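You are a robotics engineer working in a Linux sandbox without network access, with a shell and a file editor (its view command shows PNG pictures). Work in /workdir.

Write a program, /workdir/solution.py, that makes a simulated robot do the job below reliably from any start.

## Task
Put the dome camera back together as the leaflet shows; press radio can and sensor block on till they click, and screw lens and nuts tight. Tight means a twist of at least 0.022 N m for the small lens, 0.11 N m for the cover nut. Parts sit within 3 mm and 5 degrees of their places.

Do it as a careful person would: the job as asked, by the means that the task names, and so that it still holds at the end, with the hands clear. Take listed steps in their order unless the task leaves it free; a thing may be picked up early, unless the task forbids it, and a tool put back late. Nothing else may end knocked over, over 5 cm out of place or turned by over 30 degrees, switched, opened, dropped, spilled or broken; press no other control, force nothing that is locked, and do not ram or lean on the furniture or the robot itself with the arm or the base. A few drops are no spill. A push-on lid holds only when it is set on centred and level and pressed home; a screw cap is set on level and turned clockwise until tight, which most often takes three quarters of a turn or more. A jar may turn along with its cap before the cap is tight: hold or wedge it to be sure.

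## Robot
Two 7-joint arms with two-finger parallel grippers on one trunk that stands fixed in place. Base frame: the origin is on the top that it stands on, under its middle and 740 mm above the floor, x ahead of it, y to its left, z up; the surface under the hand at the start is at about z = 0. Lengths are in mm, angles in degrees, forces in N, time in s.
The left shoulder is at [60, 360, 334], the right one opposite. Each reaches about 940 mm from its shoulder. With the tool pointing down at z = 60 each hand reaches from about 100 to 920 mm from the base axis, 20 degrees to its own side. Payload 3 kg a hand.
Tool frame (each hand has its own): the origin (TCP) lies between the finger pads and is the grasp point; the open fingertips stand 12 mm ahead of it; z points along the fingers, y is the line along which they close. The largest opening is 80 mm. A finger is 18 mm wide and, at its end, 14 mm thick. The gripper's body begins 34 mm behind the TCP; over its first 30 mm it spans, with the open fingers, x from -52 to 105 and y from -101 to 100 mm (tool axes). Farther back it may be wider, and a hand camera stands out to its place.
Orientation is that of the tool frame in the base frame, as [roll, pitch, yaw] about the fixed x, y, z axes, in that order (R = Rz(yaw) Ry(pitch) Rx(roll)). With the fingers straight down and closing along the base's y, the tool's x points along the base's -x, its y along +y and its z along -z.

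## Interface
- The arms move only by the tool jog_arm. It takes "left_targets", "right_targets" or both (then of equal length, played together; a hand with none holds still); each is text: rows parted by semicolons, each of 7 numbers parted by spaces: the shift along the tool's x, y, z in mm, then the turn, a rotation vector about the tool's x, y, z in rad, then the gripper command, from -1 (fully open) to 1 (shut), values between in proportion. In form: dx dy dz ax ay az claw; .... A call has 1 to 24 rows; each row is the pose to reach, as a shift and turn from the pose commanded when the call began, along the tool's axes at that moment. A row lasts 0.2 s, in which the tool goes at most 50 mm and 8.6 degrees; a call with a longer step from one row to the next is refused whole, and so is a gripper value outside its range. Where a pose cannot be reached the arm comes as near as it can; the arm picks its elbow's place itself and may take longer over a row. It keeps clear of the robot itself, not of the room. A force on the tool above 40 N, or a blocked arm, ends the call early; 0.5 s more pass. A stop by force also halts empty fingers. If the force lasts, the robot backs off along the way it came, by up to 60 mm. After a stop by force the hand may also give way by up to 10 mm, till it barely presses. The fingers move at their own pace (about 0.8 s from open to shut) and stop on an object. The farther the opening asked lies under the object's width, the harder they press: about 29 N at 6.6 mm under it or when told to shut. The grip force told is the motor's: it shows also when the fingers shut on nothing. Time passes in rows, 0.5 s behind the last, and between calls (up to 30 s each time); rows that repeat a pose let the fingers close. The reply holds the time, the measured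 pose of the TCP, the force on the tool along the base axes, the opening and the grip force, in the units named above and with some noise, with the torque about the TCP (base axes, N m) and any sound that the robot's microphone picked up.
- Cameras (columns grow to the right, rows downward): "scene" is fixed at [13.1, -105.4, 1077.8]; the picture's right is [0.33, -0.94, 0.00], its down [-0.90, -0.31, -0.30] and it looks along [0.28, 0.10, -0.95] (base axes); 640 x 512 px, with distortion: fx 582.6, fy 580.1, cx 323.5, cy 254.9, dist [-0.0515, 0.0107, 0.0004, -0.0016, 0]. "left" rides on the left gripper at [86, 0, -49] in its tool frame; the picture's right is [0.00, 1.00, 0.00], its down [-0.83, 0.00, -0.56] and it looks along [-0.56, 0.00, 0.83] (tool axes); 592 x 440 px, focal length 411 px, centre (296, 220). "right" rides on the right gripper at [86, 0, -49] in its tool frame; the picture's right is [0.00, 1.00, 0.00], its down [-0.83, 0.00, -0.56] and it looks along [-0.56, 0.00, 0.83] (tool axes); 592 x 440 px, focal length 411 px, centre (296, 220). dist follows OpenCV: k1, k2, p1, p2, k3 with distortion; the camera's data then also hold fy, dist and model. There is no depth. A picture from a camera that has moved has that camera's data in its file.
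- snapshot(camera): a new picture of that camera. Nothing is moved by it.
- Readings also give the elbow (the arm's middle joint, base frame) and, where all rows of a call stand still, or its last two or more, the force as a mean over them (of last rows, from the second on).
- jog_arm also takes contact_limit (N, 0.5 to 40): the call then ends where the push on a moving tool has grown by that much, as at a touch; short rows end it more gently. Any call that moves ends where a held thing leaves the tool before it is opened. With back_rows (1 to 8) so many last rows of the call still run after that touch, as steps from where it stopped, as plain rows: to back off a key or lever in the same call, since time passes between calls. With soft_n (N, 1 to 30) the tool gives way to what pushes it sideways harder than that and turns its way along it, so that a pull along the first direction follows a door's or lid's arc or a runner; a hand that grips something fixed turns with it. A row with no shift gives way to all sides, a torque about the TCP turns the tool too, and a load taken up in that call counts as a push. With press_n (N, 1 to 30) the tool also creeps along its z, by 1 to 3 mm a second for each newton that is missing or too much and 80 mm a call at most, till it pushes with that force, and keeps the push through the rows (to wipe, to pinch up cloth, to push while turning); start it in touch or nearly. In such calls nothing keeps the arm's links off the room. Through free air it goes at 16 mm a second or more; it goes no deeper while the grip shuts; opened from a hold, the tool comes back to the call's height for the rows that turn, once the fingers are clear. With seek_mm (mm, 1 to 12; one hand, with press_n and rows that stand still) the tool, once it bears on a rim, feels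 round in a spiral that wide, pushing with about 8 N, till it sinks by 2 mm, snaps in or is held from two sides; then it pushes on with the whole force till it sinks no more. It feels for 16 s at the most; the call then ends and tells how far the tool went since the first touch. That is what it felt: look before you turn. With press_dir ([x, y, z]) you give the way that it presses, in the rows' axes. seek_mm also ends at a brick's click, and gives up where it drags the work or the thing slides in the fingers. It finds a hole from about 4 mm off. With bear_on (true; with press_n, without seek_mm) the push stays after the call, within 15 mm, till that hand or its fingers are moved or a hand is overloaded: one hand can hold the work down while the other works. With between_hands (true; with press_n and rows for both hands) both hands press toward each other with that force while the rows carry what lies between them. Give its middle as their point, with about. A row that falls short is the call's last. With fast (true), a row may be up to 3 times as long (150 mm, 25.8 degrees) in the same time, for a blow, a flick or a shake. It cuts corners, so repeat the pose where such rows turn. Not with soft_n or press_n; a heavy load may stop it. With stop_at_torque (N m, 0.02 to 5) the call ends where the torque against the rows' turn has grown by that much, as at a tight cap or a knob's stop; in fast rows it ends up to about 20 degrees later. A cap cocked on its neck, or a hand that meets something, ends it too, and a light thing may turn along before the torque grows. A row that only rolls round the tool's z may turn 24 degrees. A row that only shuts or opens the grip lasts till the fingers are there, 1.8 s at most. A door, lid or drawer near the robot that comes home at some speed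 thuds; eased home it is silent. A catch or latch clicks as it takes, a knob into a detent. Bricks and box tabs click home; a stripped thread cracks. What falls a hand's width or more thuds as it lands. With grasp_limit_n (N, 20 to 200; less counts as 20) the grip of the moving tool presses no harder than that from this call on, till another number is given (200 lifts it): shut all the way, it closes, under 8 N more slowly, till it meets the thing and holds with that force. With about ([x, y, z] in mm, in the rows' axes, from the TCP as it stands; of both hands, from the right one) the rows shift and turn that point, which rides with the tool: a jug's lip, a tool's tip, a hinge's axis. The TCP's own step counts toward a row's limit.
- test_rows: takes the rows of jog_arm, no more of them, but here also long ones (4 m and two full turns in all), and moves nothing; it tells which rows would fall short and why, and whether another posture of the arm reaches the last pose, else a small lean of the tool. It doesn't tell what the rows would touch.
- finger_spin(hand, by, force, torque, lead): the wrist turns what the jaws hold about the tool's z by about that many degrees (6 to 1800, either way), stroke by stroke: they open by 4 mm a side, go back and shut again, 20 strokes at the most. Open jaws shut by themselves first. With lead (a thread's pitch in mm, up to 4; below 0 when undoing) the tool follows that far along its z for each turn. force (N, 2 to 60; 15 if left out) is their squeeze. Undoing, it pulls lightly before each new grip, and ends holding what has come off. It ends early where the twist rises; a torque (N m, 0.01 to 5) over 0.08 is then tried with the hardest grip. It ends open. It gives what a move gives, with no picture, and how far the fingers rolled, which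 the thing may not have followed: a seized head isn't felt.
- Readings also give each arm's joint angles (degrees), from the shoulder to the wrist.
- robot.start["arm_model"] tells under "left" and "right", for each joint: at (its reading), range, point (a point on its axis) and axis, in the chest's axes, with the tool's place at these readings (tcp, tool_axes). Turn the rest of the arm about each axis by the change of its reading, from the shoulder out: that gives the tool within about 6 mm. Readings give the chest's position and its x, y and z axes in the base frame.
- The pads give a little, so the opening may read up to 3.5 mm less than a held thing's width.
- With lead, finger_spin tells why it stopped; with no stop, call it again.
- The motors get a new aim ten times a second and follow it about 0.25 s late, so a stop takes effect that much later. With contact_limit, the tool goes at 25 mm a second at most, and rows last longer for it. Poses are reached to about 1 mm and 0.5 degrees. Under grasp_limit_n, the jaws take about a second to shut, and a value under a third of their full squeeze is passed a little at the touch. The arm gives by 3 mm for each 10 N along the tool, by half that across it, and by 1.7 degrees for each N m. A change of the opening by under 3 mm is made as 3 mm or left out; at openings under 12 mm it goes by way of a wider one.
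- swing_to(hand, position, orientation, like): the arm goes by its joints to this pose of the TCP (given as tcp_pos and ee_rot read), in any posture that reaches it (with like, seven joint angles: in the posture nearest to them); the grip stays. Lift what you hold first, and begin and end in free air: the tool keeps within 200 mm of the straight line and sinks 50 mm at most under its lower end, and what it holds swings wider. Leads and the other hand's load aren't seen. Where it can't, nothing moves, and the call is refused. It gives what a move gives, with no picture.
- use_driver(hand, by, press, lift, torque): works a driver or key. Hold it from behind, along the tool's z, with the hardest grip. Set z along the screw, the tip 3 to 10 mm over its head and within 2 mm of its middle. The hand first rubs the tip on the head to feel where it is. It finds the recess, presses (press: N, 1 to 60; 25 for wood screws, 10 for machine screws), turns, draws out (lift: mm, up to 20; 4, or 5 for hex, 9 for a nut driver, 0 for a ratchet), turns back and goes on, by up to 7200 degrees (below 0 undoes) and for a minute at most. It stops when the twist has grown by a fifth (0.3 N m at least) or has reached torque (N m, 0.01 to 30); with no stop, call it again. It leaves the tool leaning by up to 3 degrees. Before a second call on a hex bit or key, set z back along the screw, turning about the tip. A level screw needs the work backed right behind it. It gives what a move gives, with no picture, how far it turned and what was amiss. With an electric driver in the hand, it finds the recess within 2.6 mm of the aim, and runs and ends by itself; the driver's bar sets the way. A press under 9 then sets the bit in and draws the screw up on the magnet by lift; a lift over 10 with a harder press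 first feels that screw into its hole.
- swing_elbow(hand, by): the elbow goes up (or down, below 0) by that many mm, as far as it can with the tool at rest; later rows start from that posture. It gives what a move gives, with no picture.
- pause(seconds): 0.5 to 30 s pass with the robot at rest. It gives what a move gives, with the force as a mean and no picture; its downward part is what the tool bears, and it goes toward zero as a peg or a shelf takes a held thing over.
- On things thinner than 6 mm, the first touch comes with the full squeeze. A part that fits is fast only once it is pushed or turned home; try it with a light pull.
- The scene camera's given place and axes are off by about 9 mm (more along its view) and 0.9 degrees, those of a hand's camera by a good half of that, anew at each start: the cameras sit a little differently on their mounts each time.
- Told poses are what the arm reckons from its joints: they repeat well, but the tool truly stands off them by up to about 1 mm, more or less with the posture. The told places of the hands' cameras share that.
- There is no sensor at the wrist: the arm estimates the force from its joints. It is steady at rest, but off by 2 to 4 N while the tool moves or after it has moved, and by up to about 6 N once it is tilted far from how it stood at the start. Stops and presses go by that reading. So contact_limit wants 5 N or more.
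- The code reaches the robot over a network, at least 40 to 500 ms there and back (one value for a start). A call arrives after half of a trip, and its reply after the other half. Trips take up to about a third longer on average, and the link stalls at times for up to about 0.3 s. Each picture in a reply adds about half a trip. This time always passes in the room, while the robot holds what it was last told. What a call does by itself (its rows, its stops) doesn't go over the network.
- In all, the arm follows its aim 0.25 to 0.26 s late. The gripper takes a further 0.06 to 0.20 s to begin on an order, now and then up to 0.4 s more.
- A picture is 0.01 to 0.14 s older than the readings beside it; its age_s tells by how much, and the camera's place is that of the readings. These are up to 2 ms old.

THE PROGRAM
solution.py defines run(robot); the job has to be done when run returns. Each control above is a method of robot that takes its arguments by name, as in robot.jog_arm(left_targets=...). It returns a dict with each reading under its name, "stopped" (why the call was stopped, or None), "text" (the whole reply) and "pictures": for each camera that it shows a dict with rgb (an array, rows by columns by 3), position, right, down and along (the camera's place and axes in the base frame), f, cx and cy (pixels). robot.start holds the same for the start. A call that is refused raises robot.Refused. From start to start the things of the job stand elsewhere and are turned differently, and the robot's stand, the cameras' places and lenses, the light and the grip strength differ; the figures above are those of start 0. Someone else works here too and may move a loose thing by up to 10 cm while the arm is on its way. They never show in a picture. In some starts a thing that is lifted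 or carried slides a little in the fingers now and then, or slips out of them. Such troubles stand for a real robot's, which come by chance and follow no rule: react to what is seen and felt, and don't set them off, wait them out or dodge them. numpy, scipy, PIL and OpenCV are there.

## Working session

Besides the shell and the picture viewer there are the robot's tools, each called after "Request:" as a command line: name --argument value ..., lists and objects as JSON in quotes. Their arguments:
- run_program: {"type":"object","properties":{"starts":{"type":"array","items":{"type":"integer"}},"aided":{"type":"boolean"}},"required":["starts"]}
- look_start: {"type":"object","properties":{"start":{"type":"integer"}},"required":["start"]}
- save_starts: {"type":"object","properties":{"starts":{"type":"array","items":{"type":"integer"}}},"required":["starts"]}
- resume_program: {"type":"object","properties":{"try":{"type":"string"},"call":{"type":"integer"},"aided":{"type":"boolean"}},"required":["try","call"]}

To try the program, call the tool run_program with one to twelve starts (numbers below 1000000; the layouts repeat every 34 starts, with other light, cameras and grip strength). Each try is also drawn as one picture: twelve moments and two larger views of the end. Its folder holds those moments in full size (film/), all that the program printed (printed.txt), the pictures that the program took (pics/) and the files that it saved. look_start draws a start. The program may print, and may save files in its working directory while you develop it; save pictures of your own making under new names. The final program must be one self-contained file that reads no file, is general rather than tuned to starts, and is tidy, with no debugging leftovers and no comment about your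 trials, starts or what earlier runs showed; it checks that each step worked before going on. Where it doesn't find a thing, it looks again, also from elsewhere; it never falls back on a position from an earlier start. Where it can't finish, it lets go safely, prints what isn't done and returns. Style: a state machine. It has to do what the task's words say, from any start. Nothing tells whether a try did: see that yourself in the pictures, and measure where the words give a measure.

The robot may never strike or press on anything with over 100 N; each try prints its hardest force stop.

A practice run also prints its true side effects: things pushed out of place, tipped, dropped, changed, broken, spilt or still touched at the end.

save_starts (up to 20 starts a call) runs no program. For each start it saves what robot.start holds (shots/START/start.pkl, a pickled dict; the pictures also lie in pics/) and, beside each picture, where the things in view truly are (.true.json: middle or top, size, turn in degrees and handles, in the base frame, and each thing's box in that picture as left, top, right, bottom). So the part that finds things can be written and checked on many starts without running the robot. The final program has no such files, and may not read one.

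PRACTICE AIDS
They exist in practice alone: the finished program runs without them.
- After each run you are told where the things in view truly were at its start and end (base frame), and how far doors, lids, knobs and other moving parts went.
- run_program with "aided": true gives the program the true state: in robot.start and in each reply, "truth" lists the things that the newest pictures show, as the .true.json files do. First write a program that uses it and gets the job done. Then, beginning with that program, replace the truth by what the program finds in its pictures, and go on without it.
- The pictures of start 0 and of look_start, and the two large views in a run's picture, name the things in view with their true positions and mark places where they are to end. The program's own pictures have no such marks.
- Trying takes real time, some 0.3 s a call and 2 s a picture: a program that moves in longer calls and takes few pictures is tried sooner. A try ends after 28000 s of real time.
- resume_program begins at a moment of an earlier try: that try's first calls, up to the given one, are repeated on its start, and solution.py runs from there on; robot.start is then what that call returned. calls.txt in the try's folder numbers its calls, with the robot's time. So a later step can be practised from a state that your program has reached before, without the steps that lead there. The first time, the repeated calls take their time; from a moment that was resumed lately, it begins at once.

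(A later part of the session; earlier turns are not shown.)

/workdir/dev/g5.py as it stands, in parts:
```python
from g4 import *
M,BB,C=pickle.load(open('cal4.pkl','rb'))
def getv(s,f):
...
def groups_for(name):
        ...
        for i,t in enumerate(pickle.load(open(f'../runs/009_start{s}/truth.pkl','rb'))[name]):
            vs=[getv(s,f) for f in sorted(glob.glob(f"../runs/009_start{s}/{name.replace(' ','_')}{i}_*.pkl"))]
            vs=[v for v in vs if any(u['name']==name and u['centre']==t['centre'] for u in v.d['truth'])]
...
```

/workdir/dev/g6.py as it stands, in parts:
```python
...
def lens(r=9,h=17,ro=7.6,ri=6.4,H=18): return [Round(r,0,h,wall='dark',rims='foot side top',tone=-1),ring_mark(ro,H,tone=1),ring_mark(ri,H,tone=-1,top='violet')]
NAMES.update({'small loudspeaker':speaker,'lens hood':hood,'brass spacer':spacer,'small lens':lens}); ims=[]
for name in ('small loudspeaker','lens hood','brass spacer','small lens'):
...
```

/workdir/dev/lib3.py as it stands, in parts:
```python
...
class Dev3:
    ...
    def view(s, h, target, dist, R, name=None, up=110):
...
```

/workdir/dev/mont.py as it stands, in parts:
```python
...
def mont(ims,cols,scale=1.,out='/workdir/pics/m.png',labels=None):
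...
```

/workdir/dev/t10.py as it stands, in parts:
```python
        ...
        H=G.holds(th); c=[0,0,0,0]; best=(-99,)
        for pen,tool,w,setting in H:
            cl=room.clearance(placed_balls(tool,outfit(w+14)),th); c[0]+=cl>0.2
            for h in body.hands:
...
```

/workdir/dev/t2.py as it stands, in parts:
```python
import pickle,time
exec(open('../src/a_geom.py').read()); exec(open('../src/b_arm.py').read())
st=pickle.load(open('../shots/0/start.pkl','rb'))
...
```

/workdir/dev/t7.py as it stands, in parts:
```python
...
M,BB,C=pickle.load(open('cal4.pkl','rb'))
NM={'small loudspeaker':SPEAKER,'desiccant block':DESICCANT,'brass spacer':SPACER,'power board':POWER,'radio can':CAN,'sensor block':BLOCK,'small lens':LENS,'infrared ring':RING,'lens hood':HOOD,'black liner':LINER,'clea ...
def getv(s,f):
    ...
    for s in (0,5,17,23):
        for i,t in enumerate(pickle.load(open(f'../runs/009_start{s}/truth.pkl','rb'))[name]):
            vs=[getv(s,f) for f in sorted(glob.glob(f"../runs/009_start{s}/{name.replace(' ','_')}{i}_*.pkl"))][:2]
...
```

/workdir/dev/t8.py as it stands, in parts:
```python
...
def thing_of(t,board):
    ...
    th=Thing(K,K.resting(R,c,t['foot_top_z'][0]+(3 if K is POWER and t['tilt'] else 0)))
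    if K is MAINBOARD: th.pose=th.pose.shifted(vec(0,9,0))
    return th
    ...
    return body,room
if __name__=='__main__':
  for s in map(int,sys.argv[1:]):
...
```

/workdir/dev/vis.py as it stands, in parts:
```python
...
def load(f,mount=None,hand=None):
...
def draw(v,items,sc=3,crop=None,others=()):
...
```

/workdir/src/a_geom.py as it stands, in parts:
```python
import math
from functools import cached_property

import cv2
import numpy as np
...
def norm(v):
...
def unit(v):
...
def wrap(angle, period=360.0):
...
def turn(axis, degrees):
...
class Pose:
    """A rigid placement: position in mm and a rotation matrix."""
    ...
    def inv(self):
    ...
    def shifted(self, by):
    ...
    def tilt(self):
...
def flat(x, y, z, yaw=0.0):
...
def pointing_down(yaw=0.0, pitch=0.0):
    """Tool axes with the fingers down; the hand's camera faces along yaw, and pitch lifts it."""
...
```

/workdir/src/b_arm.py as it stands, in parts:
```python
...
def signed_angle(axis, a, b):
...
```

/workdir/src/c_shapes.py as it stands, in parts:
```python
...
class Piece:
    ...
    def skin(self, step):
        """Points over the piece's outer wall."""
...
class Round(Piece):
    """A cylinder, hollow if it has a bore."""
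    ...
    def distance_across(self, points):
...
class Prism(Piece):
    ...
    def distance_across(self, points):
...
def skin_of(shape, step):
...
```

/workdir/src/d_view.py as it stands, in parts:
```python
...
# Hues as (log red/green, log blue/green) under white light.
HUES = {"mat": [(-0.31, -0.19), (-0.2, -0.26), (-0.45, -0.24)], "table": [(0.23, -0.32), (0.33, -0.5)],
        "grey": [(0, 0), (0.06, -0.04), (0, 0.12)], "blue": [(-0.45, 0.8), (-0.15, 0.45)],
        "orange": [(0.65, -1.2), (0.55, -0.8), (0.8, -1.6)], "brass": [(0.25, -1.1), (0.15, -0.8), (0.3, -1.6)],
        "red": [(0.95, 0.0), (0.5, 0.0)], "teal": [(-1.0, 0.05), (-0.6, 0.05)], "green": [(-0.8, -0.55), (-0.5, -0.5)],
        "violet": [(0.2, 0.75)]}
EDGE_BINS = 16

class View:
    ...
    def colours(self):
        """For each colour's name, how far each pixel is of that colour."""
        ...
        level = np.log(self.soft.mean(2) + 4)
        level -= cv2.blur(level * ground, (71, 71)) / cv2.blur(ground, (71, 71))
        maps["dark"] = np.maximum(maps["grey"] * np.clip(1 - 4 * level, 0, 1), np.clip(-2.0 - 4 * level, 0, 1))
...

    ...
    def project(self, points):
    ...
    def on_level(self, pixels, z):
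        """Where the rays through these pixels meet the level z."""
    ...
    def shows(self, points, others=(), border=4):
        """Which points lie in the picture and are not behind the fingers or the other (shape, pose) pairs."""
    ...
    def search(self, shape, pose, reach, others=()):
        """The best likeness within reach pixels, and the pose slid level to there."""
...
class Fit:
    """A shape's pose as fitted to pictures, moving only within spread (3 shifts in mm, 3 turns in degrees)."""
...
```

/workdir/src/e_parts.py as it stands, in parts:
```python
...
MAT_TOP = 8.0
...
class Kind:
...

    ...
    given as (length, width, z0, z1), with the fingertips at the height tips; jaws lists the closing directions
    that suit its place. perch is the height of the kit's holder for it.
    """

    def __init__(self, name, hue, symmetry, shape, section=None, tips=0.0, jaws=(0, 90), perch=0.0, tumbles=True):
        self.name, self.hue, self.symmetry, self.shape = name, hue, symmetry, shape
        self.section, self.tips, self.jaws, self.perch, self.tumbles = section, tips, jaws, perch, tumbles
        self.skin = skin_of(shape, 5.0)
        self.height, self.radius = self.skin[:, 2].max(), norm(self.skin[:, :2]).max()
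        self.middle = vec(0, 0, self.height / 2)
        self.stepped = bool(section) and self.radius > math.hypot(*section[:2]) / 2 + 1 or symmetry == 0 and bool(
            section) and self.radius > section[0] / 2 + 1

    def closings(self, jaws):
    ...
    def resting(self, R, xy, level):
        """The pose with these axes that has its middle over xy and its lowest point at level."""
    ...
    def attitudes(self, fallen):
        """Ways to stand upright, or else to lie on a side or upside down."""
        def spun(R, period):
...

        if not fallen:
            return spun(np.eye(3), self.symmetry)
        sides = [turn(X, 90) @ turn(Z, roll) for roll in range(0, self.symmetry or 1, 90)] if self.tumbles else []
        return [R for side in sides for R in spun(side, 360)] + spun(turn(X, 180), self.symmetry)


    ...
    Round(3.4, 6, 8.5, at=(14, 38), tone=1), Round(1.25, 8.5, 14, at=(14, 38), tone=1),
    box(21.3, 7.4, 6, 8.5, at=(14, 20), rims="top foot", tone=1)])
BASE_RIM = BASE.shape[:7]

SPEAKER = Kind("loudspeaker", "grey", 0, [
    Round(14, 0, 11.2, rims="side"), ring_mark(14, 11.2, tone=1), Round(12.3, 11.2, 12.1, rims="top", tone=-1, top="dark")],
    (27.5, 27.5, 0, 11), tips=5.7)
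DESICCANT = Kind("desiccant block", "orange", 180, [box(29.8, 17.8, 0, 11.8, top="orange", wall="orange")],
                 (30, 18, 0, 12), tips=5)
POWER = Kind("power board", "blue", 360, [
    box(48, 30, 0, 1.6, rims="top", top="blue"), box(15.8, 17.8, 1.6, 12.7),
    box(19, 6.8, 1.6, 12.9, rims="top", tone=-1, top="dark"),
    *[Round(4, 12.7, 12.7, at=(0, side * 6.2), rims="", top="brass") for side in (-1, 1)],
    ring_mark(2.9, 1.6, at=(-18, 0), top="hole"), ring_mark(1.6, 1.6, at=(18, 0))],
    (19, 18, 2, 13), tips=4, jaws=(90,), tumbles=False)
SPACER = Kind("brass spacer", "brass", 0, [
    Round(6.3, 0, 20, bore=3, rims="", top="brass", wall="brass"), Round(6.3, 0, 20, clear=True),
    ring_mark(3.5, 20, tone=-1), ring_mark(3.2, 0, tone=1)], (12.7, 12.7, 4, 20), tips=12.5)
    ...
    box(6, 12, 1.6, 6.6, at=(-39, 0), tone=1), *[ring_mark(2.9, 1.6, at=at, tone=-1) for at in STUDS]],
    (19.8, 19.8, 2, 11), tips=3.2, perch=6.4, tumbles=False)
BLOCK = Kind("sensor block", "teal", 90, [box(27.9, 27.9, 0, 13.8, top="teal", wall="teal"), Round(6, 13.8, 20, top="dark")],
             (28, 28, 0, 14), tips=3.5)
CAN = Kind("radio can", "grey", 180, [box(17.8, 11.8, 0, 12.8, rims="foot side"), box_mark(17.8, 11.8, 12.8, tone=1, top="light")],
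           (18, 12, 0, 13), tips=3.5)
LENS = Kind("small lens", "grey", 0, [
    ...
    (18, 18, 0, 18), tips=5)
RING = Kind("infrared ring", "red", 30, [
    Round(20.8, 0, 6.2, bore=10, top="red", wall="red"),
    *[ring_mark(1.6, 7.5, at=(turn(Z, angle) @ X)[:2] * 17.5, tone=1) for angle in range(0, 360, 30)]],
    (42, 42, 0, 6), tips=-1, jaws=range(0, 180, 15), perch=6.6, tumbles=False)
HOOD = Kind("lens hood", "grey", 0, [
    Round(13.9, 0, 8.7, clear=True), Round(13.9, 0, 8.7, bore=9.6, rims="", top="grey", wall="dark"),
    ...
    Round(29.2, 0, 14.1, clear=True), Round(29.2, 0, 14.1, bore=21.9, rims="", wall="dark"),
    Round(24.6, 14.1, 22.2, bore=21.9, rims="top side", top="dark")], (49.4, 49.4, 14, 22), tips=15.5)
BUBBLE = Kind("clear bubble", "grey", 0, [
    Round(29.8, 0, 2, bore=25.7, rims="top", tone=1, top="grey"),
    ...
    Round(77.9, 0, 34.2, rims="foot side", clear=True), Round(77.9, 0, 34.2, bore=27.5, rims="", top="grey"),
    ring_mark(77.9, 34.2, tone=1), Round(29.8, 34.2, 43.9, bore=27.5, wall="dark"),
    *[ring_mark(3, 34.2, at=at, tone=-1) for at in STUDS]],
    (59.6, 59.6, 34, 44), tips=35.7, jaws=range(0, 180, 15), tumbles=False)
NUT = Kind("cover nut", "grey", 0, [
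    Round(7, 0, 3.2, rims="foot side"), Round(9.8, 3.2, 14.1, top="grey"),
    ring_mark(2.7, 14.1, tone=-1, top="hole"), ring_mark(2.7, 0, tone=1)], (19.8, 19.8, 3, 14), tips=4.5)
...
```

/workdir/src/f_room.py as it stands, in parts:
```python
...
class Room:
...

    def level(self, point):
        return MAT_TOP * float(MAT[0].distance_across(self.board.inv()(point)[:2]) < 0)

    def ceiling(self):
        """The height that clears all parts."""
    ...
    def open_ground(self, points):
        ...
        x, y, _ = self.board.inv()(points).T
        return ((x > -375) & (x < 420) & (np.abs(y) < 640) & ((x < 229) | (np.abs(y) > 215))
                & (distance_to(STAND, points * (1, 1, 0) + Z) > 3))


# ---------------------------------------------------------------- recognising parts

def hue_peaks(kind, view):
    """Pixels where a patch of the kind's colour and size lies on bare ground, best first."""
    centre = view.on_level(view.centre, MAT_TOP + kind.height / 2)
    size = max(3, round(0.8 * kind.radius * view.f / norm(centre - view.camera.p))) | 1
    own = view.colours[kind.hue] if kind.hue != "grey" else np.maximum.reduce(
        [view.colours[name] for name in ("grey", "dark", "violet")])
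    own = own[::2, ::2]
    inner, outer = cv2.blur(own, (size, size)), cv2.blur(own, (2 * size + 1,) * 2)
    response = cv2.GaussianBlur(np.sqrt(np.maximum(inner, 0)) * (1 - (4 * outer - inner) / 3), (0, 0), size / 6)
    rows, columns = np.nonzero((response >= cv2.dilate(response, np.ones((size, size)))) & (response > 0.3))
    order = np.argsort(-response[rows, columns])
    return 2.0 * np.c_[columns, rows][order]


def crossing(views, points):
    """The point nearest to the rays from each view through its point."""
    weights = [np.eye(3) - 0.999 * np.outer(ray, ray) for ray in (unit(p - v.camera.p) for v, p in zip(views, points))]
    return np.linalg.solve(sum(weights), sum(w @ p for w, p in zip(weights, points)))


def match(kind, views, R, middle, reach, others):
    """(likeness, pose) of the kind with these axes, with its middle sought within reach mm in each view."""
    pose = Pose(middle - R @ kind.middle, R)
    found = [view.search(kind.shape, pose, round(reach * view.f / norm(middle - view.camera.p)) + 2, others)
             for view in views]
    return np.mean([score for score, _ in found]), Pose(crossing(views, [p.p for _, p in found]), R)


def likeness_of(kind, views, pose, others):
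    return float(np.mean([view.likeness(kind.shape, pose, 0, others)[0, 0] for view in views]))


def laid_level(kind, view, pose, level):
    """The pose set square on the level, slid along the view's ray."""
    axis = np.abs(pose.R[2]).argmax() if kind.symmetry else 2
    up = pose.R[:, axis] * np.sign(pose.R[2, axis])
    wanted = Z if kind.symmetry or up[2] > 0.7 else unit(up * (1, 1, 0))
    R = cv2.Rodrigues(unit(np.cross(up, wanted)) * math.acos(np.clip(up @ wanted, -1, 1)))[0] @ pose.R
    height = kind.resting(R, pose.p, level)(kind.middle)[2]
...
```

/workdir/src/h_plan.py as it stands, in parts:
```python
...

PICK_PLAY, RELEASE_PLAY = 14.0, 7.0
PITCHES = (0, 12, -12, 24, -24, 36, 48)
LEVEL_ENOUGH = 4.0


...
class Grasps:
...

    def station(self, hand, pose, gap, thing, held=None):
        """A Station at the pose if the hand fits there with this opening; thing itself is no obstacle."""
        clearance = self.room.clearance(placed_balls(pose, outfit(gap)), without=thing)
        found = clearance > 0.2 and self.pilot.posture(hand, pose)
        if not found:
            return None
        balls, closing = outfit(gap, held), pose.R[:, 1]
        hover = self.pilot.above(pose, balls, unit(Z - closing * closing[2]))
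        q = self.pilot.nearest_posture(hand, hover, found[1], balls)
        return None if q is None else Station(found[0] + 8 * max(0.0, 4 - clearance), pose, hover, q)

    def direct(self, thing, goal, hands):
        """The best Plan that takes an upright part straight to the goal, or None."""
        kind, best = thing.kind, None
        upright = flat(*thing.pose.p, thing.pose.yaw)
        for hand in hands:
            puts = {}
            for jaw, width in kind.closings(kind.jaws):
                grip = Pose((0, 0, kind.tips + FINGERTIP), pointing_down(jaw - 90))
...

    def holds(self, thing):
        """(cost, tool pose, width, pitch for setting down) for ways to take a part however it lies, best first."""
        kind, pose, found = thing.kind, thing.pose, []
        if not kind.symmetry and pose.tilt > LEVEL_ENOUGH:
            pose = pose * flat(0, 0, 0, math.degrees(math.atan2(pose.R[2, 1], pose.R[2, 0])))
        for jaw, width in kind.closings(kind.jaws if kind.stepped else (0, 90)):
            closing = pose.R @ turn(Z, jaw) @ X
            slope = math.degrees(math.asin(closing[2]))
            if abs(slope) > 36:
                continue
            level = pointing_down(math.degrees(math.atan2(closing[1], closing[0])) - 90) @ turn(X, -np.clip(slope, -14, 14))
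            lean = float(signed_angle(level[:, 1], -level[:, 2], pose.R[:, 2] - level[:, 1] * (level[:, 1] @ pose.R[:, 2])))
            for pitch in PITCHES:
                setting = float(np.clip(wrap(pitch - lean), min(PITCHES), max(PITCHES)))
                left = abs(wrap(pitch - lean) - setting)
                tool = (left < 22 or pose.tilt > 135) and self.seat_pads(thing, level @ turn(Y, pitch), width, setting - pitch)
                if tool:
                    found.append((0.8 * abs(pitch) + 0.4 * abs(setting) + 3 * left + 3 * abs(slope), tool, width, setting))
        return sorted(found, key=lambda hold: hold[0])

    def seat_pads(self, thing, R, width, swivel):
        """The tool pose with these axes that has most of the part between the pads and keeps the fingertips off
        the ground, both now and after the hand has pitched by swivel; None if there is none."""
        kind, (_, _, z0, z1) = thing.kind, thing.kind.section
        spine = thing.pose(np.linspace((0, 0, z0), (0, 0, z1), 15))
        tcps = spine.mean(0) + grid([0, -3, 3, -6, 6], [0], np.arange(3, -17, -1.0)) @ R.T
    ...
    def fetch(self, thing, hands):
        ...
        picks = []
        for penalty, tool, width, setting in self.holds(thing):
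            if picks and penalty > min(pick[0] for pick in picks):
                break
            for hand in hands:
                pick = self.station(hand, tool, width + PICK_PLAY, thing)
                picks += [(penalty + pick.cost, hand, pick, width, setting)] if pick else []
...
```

```bash
cd /workdir/dev; python3 - <<'E'
p='../src/h_plan.py'; s=open(p).read()
a=s.index('    def station('); b=s.index('    def direct(')
s=s[:a]+'''    def station(self, hand, pose, gap, thing, held=None):
        """A Station at the pose if the hand fits there with this opening; thing itself is no obstacle."""
        def clearance(at):
            return self.room.clearance(placed_balls(at, outfit(gap)), without=thing)

        room = clearance(pose)
        found = room > 0.2 and self.pilot.posture(hand, pose)
        if not found:
            return None
        balls, closing = outfit(gap, held), pose.R[:, 1]
        for up in (unit(Z - closing * closing[2]), -pose.R[:, 2]):
            hover = self.pilot.above(pose, balls, up)
            q = self.pilot.nearest_posture(hand, hover, found[1], balls)
            if q is not None and all(clearance(pose.shifted(mm * up)) > 0.2 for mm in (12, 30)):
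                return Station(found[0] + 8 * max(0.0, 4 - room), pose, hover, q)
        return None

'''+s[b:]
a=s.index('    def holds('); b=s.index('    def seat_pads(')
s=s[:a]+'''    def holds(self, thing):
        """(cost, tool axes, width, pitch, pitch for setting down) for ways to take a part however it lies."""
        kind, pose, found = thing.kind, thing.pose, []
        if not kind.symmetry and pose.tilt > LEVEL_ENOUGH:
            pose = pose * flat(0, 0, 0, math.degrees(math.atan2(pose.R[2, 1], pose.R[2, 0])))
        closings = kind.closings((0, 90, *kind.jaws))
        for (jaw, width), skew, roll in product(closings, (0, 20, -20) if len(closings) == 4 or pose.tilt > 60 else (0,), (0, 14, -14)):
            closing = pose.R @ turn(Z, jaw) @ X
            slope = math.degrees(math.asin(np.clip(closing[2], -1, 1)))
            if abs(slope - roll) > 26 or (roll and abs(slope) > 40):
                continue
            level = pointing_down(math.degrees(math.atan2(closing[1], closing[0])) - 90 + skew) @ turn(X, -roll)
            span = width + 0.3 * (abs(skew) / 20 * max(kind.section[:2]) + abs(slope - roll) / 20 * kind.height)
            lean = float(signed_angle(level[:, 1], -level[:, 2], pose.R[:, 2] - level[:, 1] * (level[:, 1] @ pose.R[:, 2])))
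            for pitch in PITCHES:
                setting = float(np.clip(wrap(pitch - lean), min(PITCHES), max(PITCHES)))
                left = abs(wrap(pitch - lean) - setting)
                cost = 0.8 * abs(pitch) + 3 * abs(slope - roll) + abs(roll) + 4 * abs(skew)
                if left < kind.tipping - 10 or pose.tilt > 135:
                    found.append((cost + 0.4 * abs(setting) + 2 * left, level @ turn(Y, pitch), span, pitch, setting))
                if 60 < pose.tilt:
                    found.append((cost + 260, level @ turn(Y, pitch), span, pitch, pitch))
        return sorted(found, key=lambda hold: hold[0])

'''+s[b:]
s=s.replace('''        for penalty, tool, width, setting in self.holds(thing):
            if picks and penalty > min(pick[0] for pick in picks):
                break
            for hand in hands:
''','''        for penalty, R, width, pitch, setting in self.holds(thing):
            if picks and penalty > min(pick[0] for pick in picks) - 25:
                break
            tool = self.seat_pads(thing, R, width, setting - pitch)
            for hand in hands if tool else ():
''')
s=s.replace("PICK_PLAY, RELEASE_PLAY = 14.0, 7.0","PICK_PLAY, RELEASE_PLAY = 10.0, 7.0")
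open(p,'w').write(s)
p='../src/a_geom.py'; s=open(p).read()
s=s.replace("from functools import cached_property\n","from functools import cached_property\nfrom itertools import product\n")
open(p,'w').write(s)
p='../src/e_parts.py'; s=open(p).read()
s=s.replace('''        self.stepped = bool(section) and self.radius > math.hypot(*section[:2]) / 2 + 1 or symmetry == 0 and bool(
            section) and self.radius > section[0] / 2 + 1
''','''        foot = self.skin[self.skin[:, 2] < 0.5, :2]
        self.tipping = math.degrees(math.atan2(np.abs(foot).max(0).min(), self.height / 2))
        self.stepped = bool(section) and np.abs(foot[:, 0]).max() > section[0] / 2 + 1
''')
open(p,'w').write(s)
s=open('t8.py').read()
s=s.replace("    if K is MAINBOARD: th.pose","    if t['tilt']>80: th=Thing(K,K.resting(R,c,0 if c[2]<K.height/2+6 and board.inv()(c)[0]<-110 else 8))\n    if K is MAINBOARD: th.pose")
open('t8.py','w').write(s)
s=open('t10.py').read()
s=s.replace("        for pen,tool,w,setting in H:\n","        for pen,R,w,pitch,setting in H:\n            tool=G.seat_pads(th,R,w,setting-pitch)\n            if not tool: continue\n").replace("w+14","w+10")
open('t10.py','w').write(s)
E
python3 t10.py v; python3 - <<'E'
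import json,glob
for s,n in ((0,'desi'),(23,'desi'),(26,'desi'),(3,'power'),(2,'power'),(10,'power')):
    d=json.load(open(f'/workdir/shots/{s}/pics/000_scene.true.json'))
    d=d if isinstance(d,list) else d['things']
    print(s,[t for t in d if n in t['name']])
E
```

```text
0 desi ok 0.6
2 power ok 0.2
2 spacer ok 0.8
3 power ok 0.3
5 power ok 0.4
8 power ok 0.1
10 power ok 0.2
16 power ok 0.5
17 desi ok 0.4
17 spacer ok 1.4
17 spacer ok 0.4
18 desi [166. 324.   6.] t0 yaw -97 252 [8 2 2 0] (0, 0, 10, 'left', array([-0.4 , -0.09, -0.91]))
19 desi ok 0.1
19 spacer ok 0.5
23 desi ok 0.2
23 spacer ok 0.4
24 desi ok 0.2
24 nut ok 1.3
24 nut [123. -10.   7.] t0 yaw -154 504 [0 0 0 0] (-3, -3, -2, 'right', array([-0.21,  0.01, -0.98]))
26 desi ok 0.3
27 power ok 0.2
30 power ok 0.4
31 power ok 0.3
31 spacer ok 0.2
31 spacer ok 0.3
32 desi ok 0.5
0 [{'name': 'desiccant block', 'centre': [184.0, 299.0, 12.0], 'size': [18.0, 30.0, 12.0], 'yaw': -134.0, 'tilt': 23, 'foot_top_z': [0.0, 24.0], 'box': [151, 264, 171, 280]}]
23 [{'name': 'desiccant block', 'centre': [174.0, 324.0, 9.0], 'size': [18.0, 30.0, 12.0], 'yaw': -146.0, 'tilt': 90, 'foot_top_z': [0.0, 18.0], 'box': [159, 339, 176, 347]}]
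26 [{'name': 'desiccant block', 'centre': [171.0, -40.0, 9.0], 'size': [18.0, 30.0, 12.0], 'yaw': 6.0, 'tilt': 90, 'foot_top_z': [0.0, 18.0], 'box': [273, 266, 291, 277]}]
3 [{'name': 'power board', 'centre': [170.0, 234.0, 7.0], 'size': [48.0, 30.0, 13.0], 'yaw': 85.0, 'tilt': 0, 'foot_top_z': [0.0, 14.0], 'box': [180, 278, 209, 302]}]
2 [{'name': 'power board', 'centre': [194.0, 274.0, 15.0], 'size': [48.0, 30.0, 13.0], 'yaw': 49.0, 'tilt': 0, 'foot_top_z': [8.0, 22.0], 'box': [156, 270, 183, 294]}]
10 [{'name': 'power board', 'centre': [183.0, 250.0, 13.0], 'size': [48.0, 30.0, 13.0], 'yaw': -127.0, 'tilt': 15, 'foot_top_z': [0.0, 27.0], 'box': [228, 270, 249, 299]}]
```

```bash
cd /workdir/dev; python3 - <<'E'
p='../src/d_view.py'; s=open(p).read()
a=s.index('HUES = {'); b=s.index('EDGE_BINS =')
s=s[:a]+'''HUES = {"mat": [(-0.31, -0.19), (-0.2, -0.26), (-0.45, -0.24)], "table": [(0.23, -0.32), (0.33, -0.5)],
        "grey": [(0, 0), (0.05, -0.06), (0, 0.12)], "blue": [(-0.45, 0.75), (-0.25, 0.45)],
        "orange": [(0.68, -1.1), (0.55, -0.8), (0.8, -1.6)], "brass": [(0.25, -1.1), (0.15, -0.8), (0.3, -1.6)],
        "red": [(0.9, 0.0), (0.5, -0.03)], "teal": [(-0.9, 0.0), (-0.6, -0.03)], "green": [(-0.75, -0.55), (-0.5, -0.5)],
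        "violet": [(0.18, 0.56)]}
'''+s[b:]
open(p,'w').write(s)
E
cat > t11.py <<'E'
from t7 import *
ims=[];lab=[]
for name,ss in (('black liner',(0,5,17,23)),('camera mainboard',(0,17)),('cover nut',(17,5)),('dome cover',(0,5)),('small lens',(0,)),('sensor block',(0,))):
    K=NM[name]
    for s in ss:
        t=pickle.load(open(f'../runs/009_start{s}/truth.pkl','rb'))[name][0]
        vs=[getv(s,f) for f in sorted(glob.glob(f"../runs/009_start{s}/{name.replace(' ','_')}0_*.pkl"))][:2]
        th=recognise(K,vs,np.array(t['centre']),t['foot_top_z'][0],8,fallen=t['tilt']>0,tilted=t['tilt']>0)
        v=vs[s%2]; sc=1 if K in(MAINBOARD,COVER) else 2 if K is LINER else 4
        ims.append(draw(v,[th.body],sc,420)); lab.append(f'{name} {s} {th.score:.2f}')
mont(ims,4,1.,labels=lab)
E
python3 t11.py
```

```text
Traceback (most recent call last):
  File "/workdir/dev/t11.py", line 9, in <module>
    v=vs[s%2]; sc=1 if K in(MAINBOARD,COVER) else 2 if K is LINER else 4
      ~~^^^^^
IndexError: list index out of range
```

View /workdir/pics/m.png

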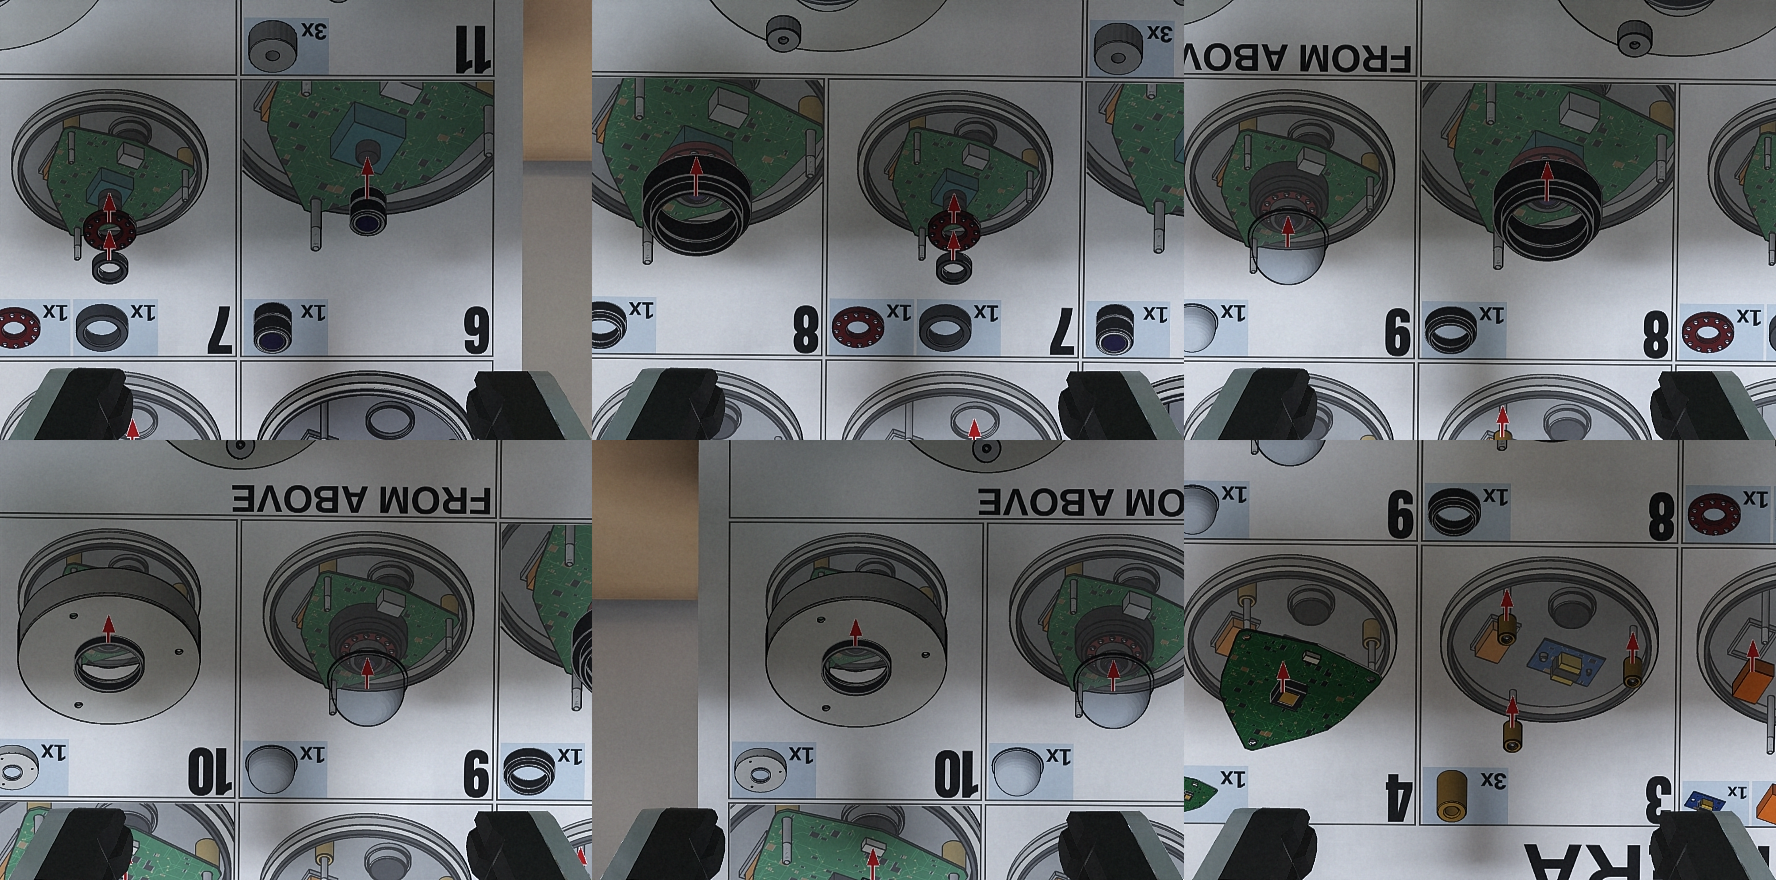

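```bash
cd /workdir/dev; sed -i 's/v=vs\[s%2\]/v=vs[s%2%len(vs)]/' t11.py; python3 t11.py
```

```text
(no output)
```

View /workdir/pics/m.png

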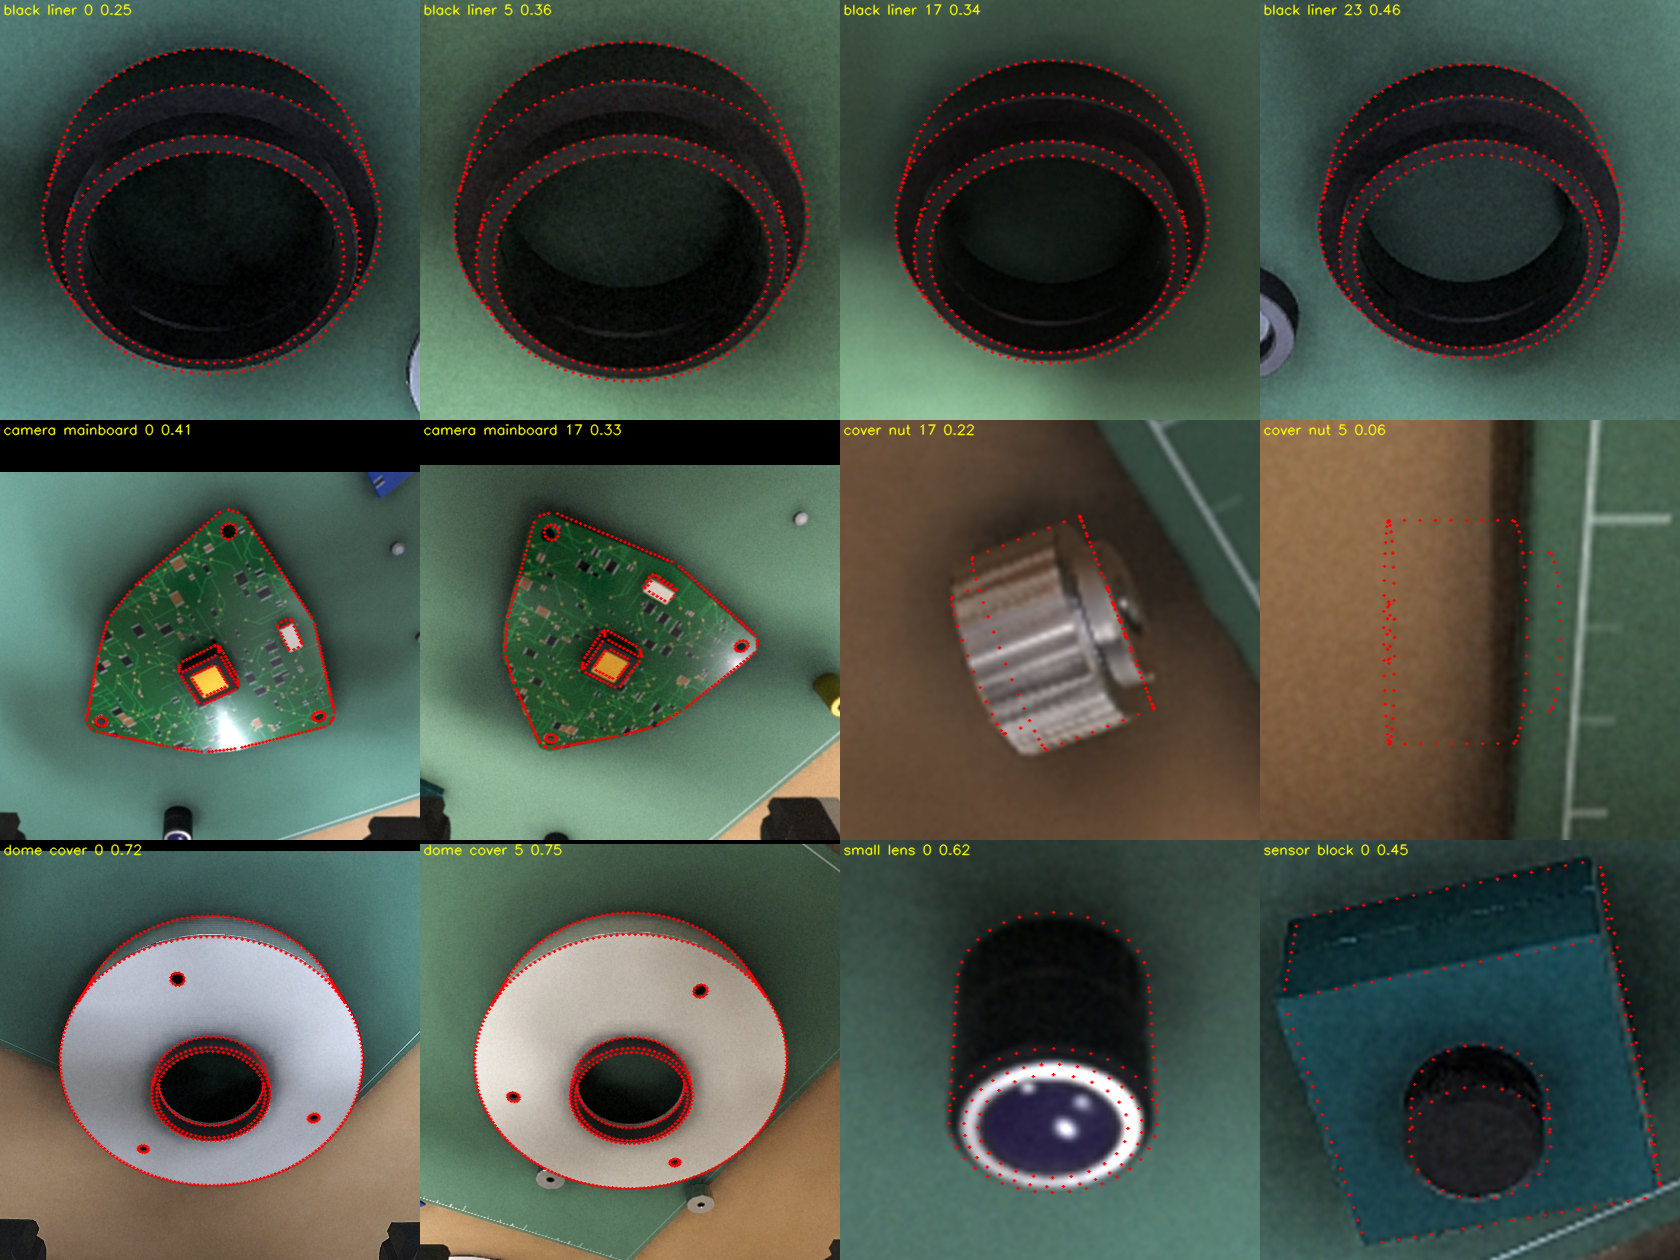

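```bash
cd /workdir/dev; python3 - <<'E'
p='../src/f_room.py'; s=open(p).read()
a=s.index('# ---------------------------------------------------------------- recognising parts')
s=s[:a]+'''# ---------------------------------------------------------------- recognising parts

LEVEL_ENOUGH = 4.0
CONVINCING = 0.55


def colour_cast(views):
    """The camera's tint, judged by the green mat."""
    chroma = np.vstack([view.chroma[::4, ::4].reshape(-1, 2) for view in views])
    greenish = chroma[(chroma[:, 0] < -0.15) & (chroma[:, 1] < 0.1)]
    return np.median(greenish, 0) - HUES["mat"][0] if len(greenish) else np.zeros(2)


def hue_peaks(kind, view):
    """Pixels where a patch of the kind's colour and size lies on bare ground, best first."""
    centre = view.on_level(view.centre, MAT_TOP + kind.height / 2)
    size = max(3, round(0.8 * kind.radius * view.f / norm(centre - view.camera.p))) | 1
    own = view.colours[kind.hue] if kind.hue != "grey" else np.maximum.reduce(
        [view.colours[name] for name in ("grey", "dark", "violet")])
    own = own[::2, ::2]
    inner, outer = cv2.blur(own, (size, size)), cv2.blur(own, (2 * size + 1,) * 2)
    response = cv2.GaussianBlur(np.sqrt(np.maximum(inner, 0)) * (1 - (4 * outer - inner) / 3), (0, 0), size / 6)
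    rows, columns = np.nonzero((response >= cv2.dilate(response, np.ones((size, size)))) & (response > 0.3))
    order = np.argsort(-response[rows, columns])
    return 2.0 * np.c_[columns, rows][order]


def sought(shape, view, pose, mm, others=()):
    """(likeness, pose) of the best match within so many mm."""
    return view.search(shape, pose, round(mm * view.f / norm(pose.p - view.camera.p)) + 1, others)


def rated(kind, views, pose, others=()):
    likeness = np.mean([view.likeness(kind.shape, pose, 1, others).max() for view in views])
    return Thing(kind, pose, float(likeness) / kind.typical)


def spun_to_keys(kind, view, pose, others=()):
    """The pose turned about its axis till the marks on a round body match."""
    step = 75 / kind.radius
    poses = [pose * flat(0, 0, 0, yaw) for yaw in np.arange(0, kind.symmetry, step)]
    return max(poses, key=lambda turned: view.likeness(kind.keys, turned, 1, [(kind.shape, turned), *others]).max())


def recognise(kind, view, spot, room, reach, others=(), fallen=False, tilted=False):
    """The best Thing of this kind on the view's ray to the spot: upright, or else also fallen over, or also tilted."""
    def tried(R, near, mm, lift=0.0):
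        pose = room.rest(kind, R, near, lift)
        for _ in range(2):
            pose = room.rest(kind, R, view.on_level(view.project(near), pose(kind.middle)[2]), lift)
        likeness, pose = sought(kind.shape, view, pose, mm, others)
        return likeness, pose, lift

    def best(options):
        return max(options, key=lambda option: option[0])

    found = [best(tried(R, spot, reach, lift) for R in kind.attitudes(False) for lift in {0.0, kind.perch})]
    if fallen:
        found += sorted((tried(R, spot, reach) for R in kind.attitudes(True)), key=lambda option: -option[0])[:2]
    if tilted:
        axes = [turn(Z, yaw) @ X for yaw in range(0, 360, 45)] + [Z, -Z]
        for option in list(found):
            for angle in (28, 14, 10, 6):
                _, pose, lift = option
                option = best([option] + [tried(turn(axis, angle) @ pose.R, pose(kind.middle), 4, lift) for axis in axes])
            found.append((0.94 * option[0], *option[1:]))
    pose = Fit(kind.shape, [view], best(found)[1], (2, 2, 0, 0, 0, 6), (3, 2), others).pose
    return rated(kind, [view], spun_to_keys(kind, view, pose, others) if kind.keys and tilted else pose, others)


def crossing(views, points):
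    """The point nearest to the rays from each view through its point."""
    weights = [np.eye(3) - 0.999 * np.outer(ray, ray) for ray in (unit(p - v.camera.p) for v, p in zip(views, points))]
    return np.linalg.solve(sum(weights), sum(w @ p for w, p in zip(weights, points)))


def refine(thing, views, room, others=()):
    """The Thing as several views show it together: standing level if that fits as well as any tilt."""
    kind = thing.kind
    seen = [sought(kind.shape, view, thing.pose, 6, others)[1] for view in views]
    crossed = Pose(crossing(views, [pose.p for pose in seen]), thing.pose.R)
    free = rated(kind, views, Fit(kind.shape, views, crossed, (2, 2, 2, 6, 6, 6), (5, 4, 3, 2, 2), others).pose, others)
    if free.pose.tilt > 15:
        return free
    upright = turn(Z, free.pose.yaw)
    level = min((room.rest(kind, upright, free.middle, lift) for lift in {0.0, kind.perch}),
                key=lambda pose: abs(pose.p[2] - free.pose.p[2]))
    standing = rated(kind, views, Fit(kind.shape, views, level, (2, 2, 0.1, 0, 0, 6), (4, 3, 2), others).pose, others)
    return standing if standing.score > (0.85 if free.pose.tilt < LEVEL_ENOUGH else 0.97) * free.score else free


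def spot_things(view, kinds, room):
    """All that may be a loose part of these kinds in the view."""
    found, others = [], [thing.body for thing in room.fitted]
    for kind in kinds:
        spots = view.on_level(hue_peaks(kind, view), MAT_TOP + kind.height / 2)
        spots = spots[room.open_ground(spots) & view.shows(spots, others, border=8)]
        for spot in spots[:8 if kind.hue == "grey" else 4]:
            thing = recognise(kind, view, spot, room, 3 + kind.radius / 4, others)
            if thing.score < 0.8 and kind.tumbles and (kind.hue != "grey" or kind.radius < 12):
                thing = recognise(kind, view, spot, room, 3 + kind.radius / 4, others, fallen=True)
            found.append(thing)
    return found


def sifted(things, wanted):
    """The surest things that do not overlap, no more of each kind than wanted lists."""
    kept, wanted = [], list(wanted)
    for thing in sorted(things, key=lambda thing: -thing.score - 0.5 * (thing.kind.hue != "grey")):
        apart = all(norm((thing.middle - other.middle)[:2]) > 0.7 * (thing.kind.radius + other.kind.radius) for other in kept)
        if apart and thing.kind in wanted and thing.score > (0.4 if thing.kind.hue == "grey" else 0.25):
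            wanted.remove(thing.kind)
            kept.append(thing)
    return kept
'''
a=s.index('    def level(self'); b=s.index('    def ceiling(')
s=s[:a]+'''    def rest(self, kind, R, xy, lift=0.0):
        """The pose with these axes that has its middle over xy and lies on the mat or the table, or lift above."""
        pose = kind.resting(R, xy, 0.0)
        skin = pose(kind.skin)
        over_mat = MAT[0].distance_across(self.board.inv()(skin)[:, :2]) < -0.5
        return pose.shifted((max(0.0, (MAT_TOP * over_mat - skin[:, 2]).max()) + lift) * Z)

'''+s[b:]
s=s.replace('''        return ((x > -375) & (x < 420) & (np.abs(y) < 640) & ((x < 229) | (np.abs(y) > 215))
''','''        return ((x > -375) & (x < 420) & (np.abs(y) < 640) & ((x < 235) | (np.abs(y) > 215)) & (np.hypot(x, y) > 80)
''')
open(p,'w').write(s)
p='../src/h_plan.py'; s=open(p).read()
s=s.replace("LEVEL_ENOUGH = 4.0\n",""); open(p,'w').write(s)
p='../src/d_view.py'; s=open(p).read()
s=s.replace("(71, 71)","(141, 141)"); open(p,'w').write(s)
p='../src/e_parts.py'; s=open(p).read()
s=s.replace('''perch is the height of the kit's holder for it.
''','''perch is the height of the kit's holder for it. keys counts the last pieces of the shape,
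    if they alone tell the turn of a round body. typical is the likeness that a true match reaches.
''')
s=s.replace('''jaws=(0, 90), perch=0.0, tumbles=True):
''','''jaws=(0, 90), perch=0.0, tumbles=True,
                 keys=0, typical=0.7):
''')
s=s.replace('''        self.skin = skin_of(shape, 5.0)
''','''        self.keys, self.typical = shape[len(shape) - keys:], typical
        self.skin = skin_of(shape, 5.0)
''')
s=s.replace("return spun(np.eye(3), self.symmetry)","return spun(np.eye(3), period)").replace("spun(turn(X, 180), self.symmetry)","spun(turn(X, 180), period)").replace("range(0, self.symmetry or 1, 90)","range(0, period or 1, 90)")
s=s.replace("        if not fallen:\n","        period = 0 if self.keys else self.symmetry\n        if not fallen:\n")
s=s.replace("rims=\"top foot\", tone=1)])\nBASE_RIM","rims=\"top foot\", tone=1)], keys=19)\nBASE_RIM")
s=s.replace("perch=6.6, tumbles=False)","perch=6.6, tumbles=False, keys=12)")
s=s.replace("jaws=range(0, 180, 15), tumbles=False)","jaws=range(0, 180, 15), tumbles=False, keys=3)")
s=s.replace('Round(29.8, 34.2, 43.9, bore=27.5, wall="dark")','Round(29.8, 34.2, 43.9, bore=27.5)')
s=s.replace('Round(9.8, 3.2, 14.1, top="grey")','Round(9.8, 3.2, 14.1, top="grey", wall="grey")')
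s=s.replace("tips=3.2, perch=6.4, tumbles=False)","tips=3.2, perch=6.4, tumbles=False, typical=0.45)").replace("tips=15.5)","tips=15.5, typical=0.45)")
open(p,'w').write(s)
E
cat > t7.py <<'E'
from vis import *
import os
M,BB,C=pickle.load(open('cal4.pkl','rb'))
NM={'small loudspeaker':SPEAKER,'desiccant block':DESICCANT,'brass spacer':SPACER,'power board':POWER,'radio can':CAN,'sensor block':BLOCK,'small lens':LENS,'infrared ring':RING,'lens hood':HOOD,'black liner':LINER,'clear bubble':BUBBLE,'dome cover':COVER,'cover nut':NUT,'camera mainboard':MAINBOARD}
def getv(s,f):
    v=load(f); v.camera=v.tool*M[s,v.hand]; v.cast=C[s,v.hand]; return v
if __name__=='__main__':
  for name,K in NM.items():
    if len(sys.argv)>1 and not any(a in name for a in sys.argv[1:]): continue
    o=''; t0=time.time()
    for s in (0,5,17,23):
        room=Room(); room.board=flat(*BB[s,'left'].p)
        for i,t in enumerate(pickle.load(open(f'../runs/009_start{s}/truth.pkl','rb'))[name]):
            vs=[getv(s,f) for f in sorted(glob.glob(f"../runs/009_start{s}/{name.replace(' ','_')}{i}_*.pkl"))][:2]
            vs=[v for v in vs if any(u['name']==name and u['centre']==t['centre'] for u in v.d['truth'])]
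            if not vs: continue
            c=np.array(t['centre'])
            t1=recognise(K,vs[0],c+[3,-3,0],room,8,fallen=True,tilted=True); th=refine(t1,vs,room)
            o+=f" | {t1.score:.2f} {th.score:.2f}/{norm(th.middle-c):.1f}"+(f"(T{t['tilt']}:{t1.pose.tilt:.0f}:{th.pose.tilt:.0f},{len(vs)})" if t['tilt'] or th.pose.tilt or t1.pose.tilt else '')+(f"[{wrap(th.pose.yaw-t['yaw'],K.symmetry):.0f}]" if K.symmetry else '')
    print(name,round(time.time()-t0,1),o)
E
python3 t7.py speak desi spacer power can block > o1.txt & python3 t7.py lens ring liner bubble cover main > o2.txt; wait; cat o1.txt o2.txt
```

```text
small loudspeaker 1.7  | 1.28 1.31/0.8 | 1.35 1.31/0.9 | 1.29 1.25/1.2 | 1.31 1.29/1.2
desiccant block 1.5  | 1.23 1.24/2.0(T23:24:23,1)[88] | 1.19 1.20/0.8[90] | 0.98 1.02/1.7[90]
brass spacer 4.0  | 1.18 0.67/6.2(T0:148:147,2) | 1.14 0.58/10.1(T0:142:143,2) | 1.28 1.24/3.1(T0:166:163,1) | 1.03 1.07/7.7(T0:148:146,1) | 1.12 1.07/0.8 | 1.23 1.19/0.9 | 1.03 1.00/1.8 | 1.31 0.66/5.3(T0:148:147,2) | 1.08 1.10/1.4 | 0.82 0.84/1.9(T90:90:91,2)
power board 2.6  | 0.85 0.35/12.1(T10:180:172,2)[-50] | 0.89 1.16/1.6(T15:14:14,2)[-179] | 1.10 0.03/12.4(T17:148:152,2)[-23]
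radio can 1.8  | 1.12 1.00/1.0[1] | 0.96 0.92/1.0(T0:0:0,2)[-1] | 1.18 0.61/2.9(T0:113:116,2)[16] | 0.90 0.88/1.2[0]
sensor block 2.2  | 0.73 0.74/1.5[1] | 0.71 0.76/1.2(T0:4:0,2)[-0] | 0.59 0.48/5.6(T0:28:28,2)[1] | 0.75 0.74/1.6[1]
small lens 1.8  | 1.01 1.00/1.3 | 1.04 1.05/0.6 | 1.00 0.98/1.0 | 0.97 1.01/1.2
infrared ring 1.9  | 1.00 0.85/1.3(T0:174:178,2)[12] | 0.95 0.83/0.9(T0:174:180,2)[11] | 1.05 1.04/0.9[0] | 1.07 0.91/1.4(T0:176:179,2)[-8]
lens hood 1.8  | 1.05 1.08/1.5 | 0.87 0.91/0.8 | 0.78 0.95/1.1 | 0.93 0.99/1.3
black liner 2.9  | 1.18 0.96/1.9 | 1.30 1.16/0.7 | 1.26 1.14/1.5 | 1.37 1.27/1.6
clear bubble 1.4  | 1.24 1.21/1.7 | 1.18 1.17/1.0 | 1.11 1.08/1.2 | 1.24 1.21/1.7
dome cover 3.3  | 1.17 1.21/1.2(T0:0:0,2)[91] | 1.24 1.25/0.7[90] | 1.27 1.30/1.2(T0:0:0,2)[90] | 1.30 1.29/1.1[90]
cover nut 1.3  | 0.85 0.84/0.3 | 0.57 0.57/1.6(T90:78:78,1) | 0.90 0.86/1.3
camera mainboard 7.5  | 0.45 0.57/9.0(T0:7:0,2)[-35] | 0.51 1.24/9.4[90] | 0.65 1.13/9.6(T0:6:0,2)[90] | 0.51 1.24/9.0[91]
```

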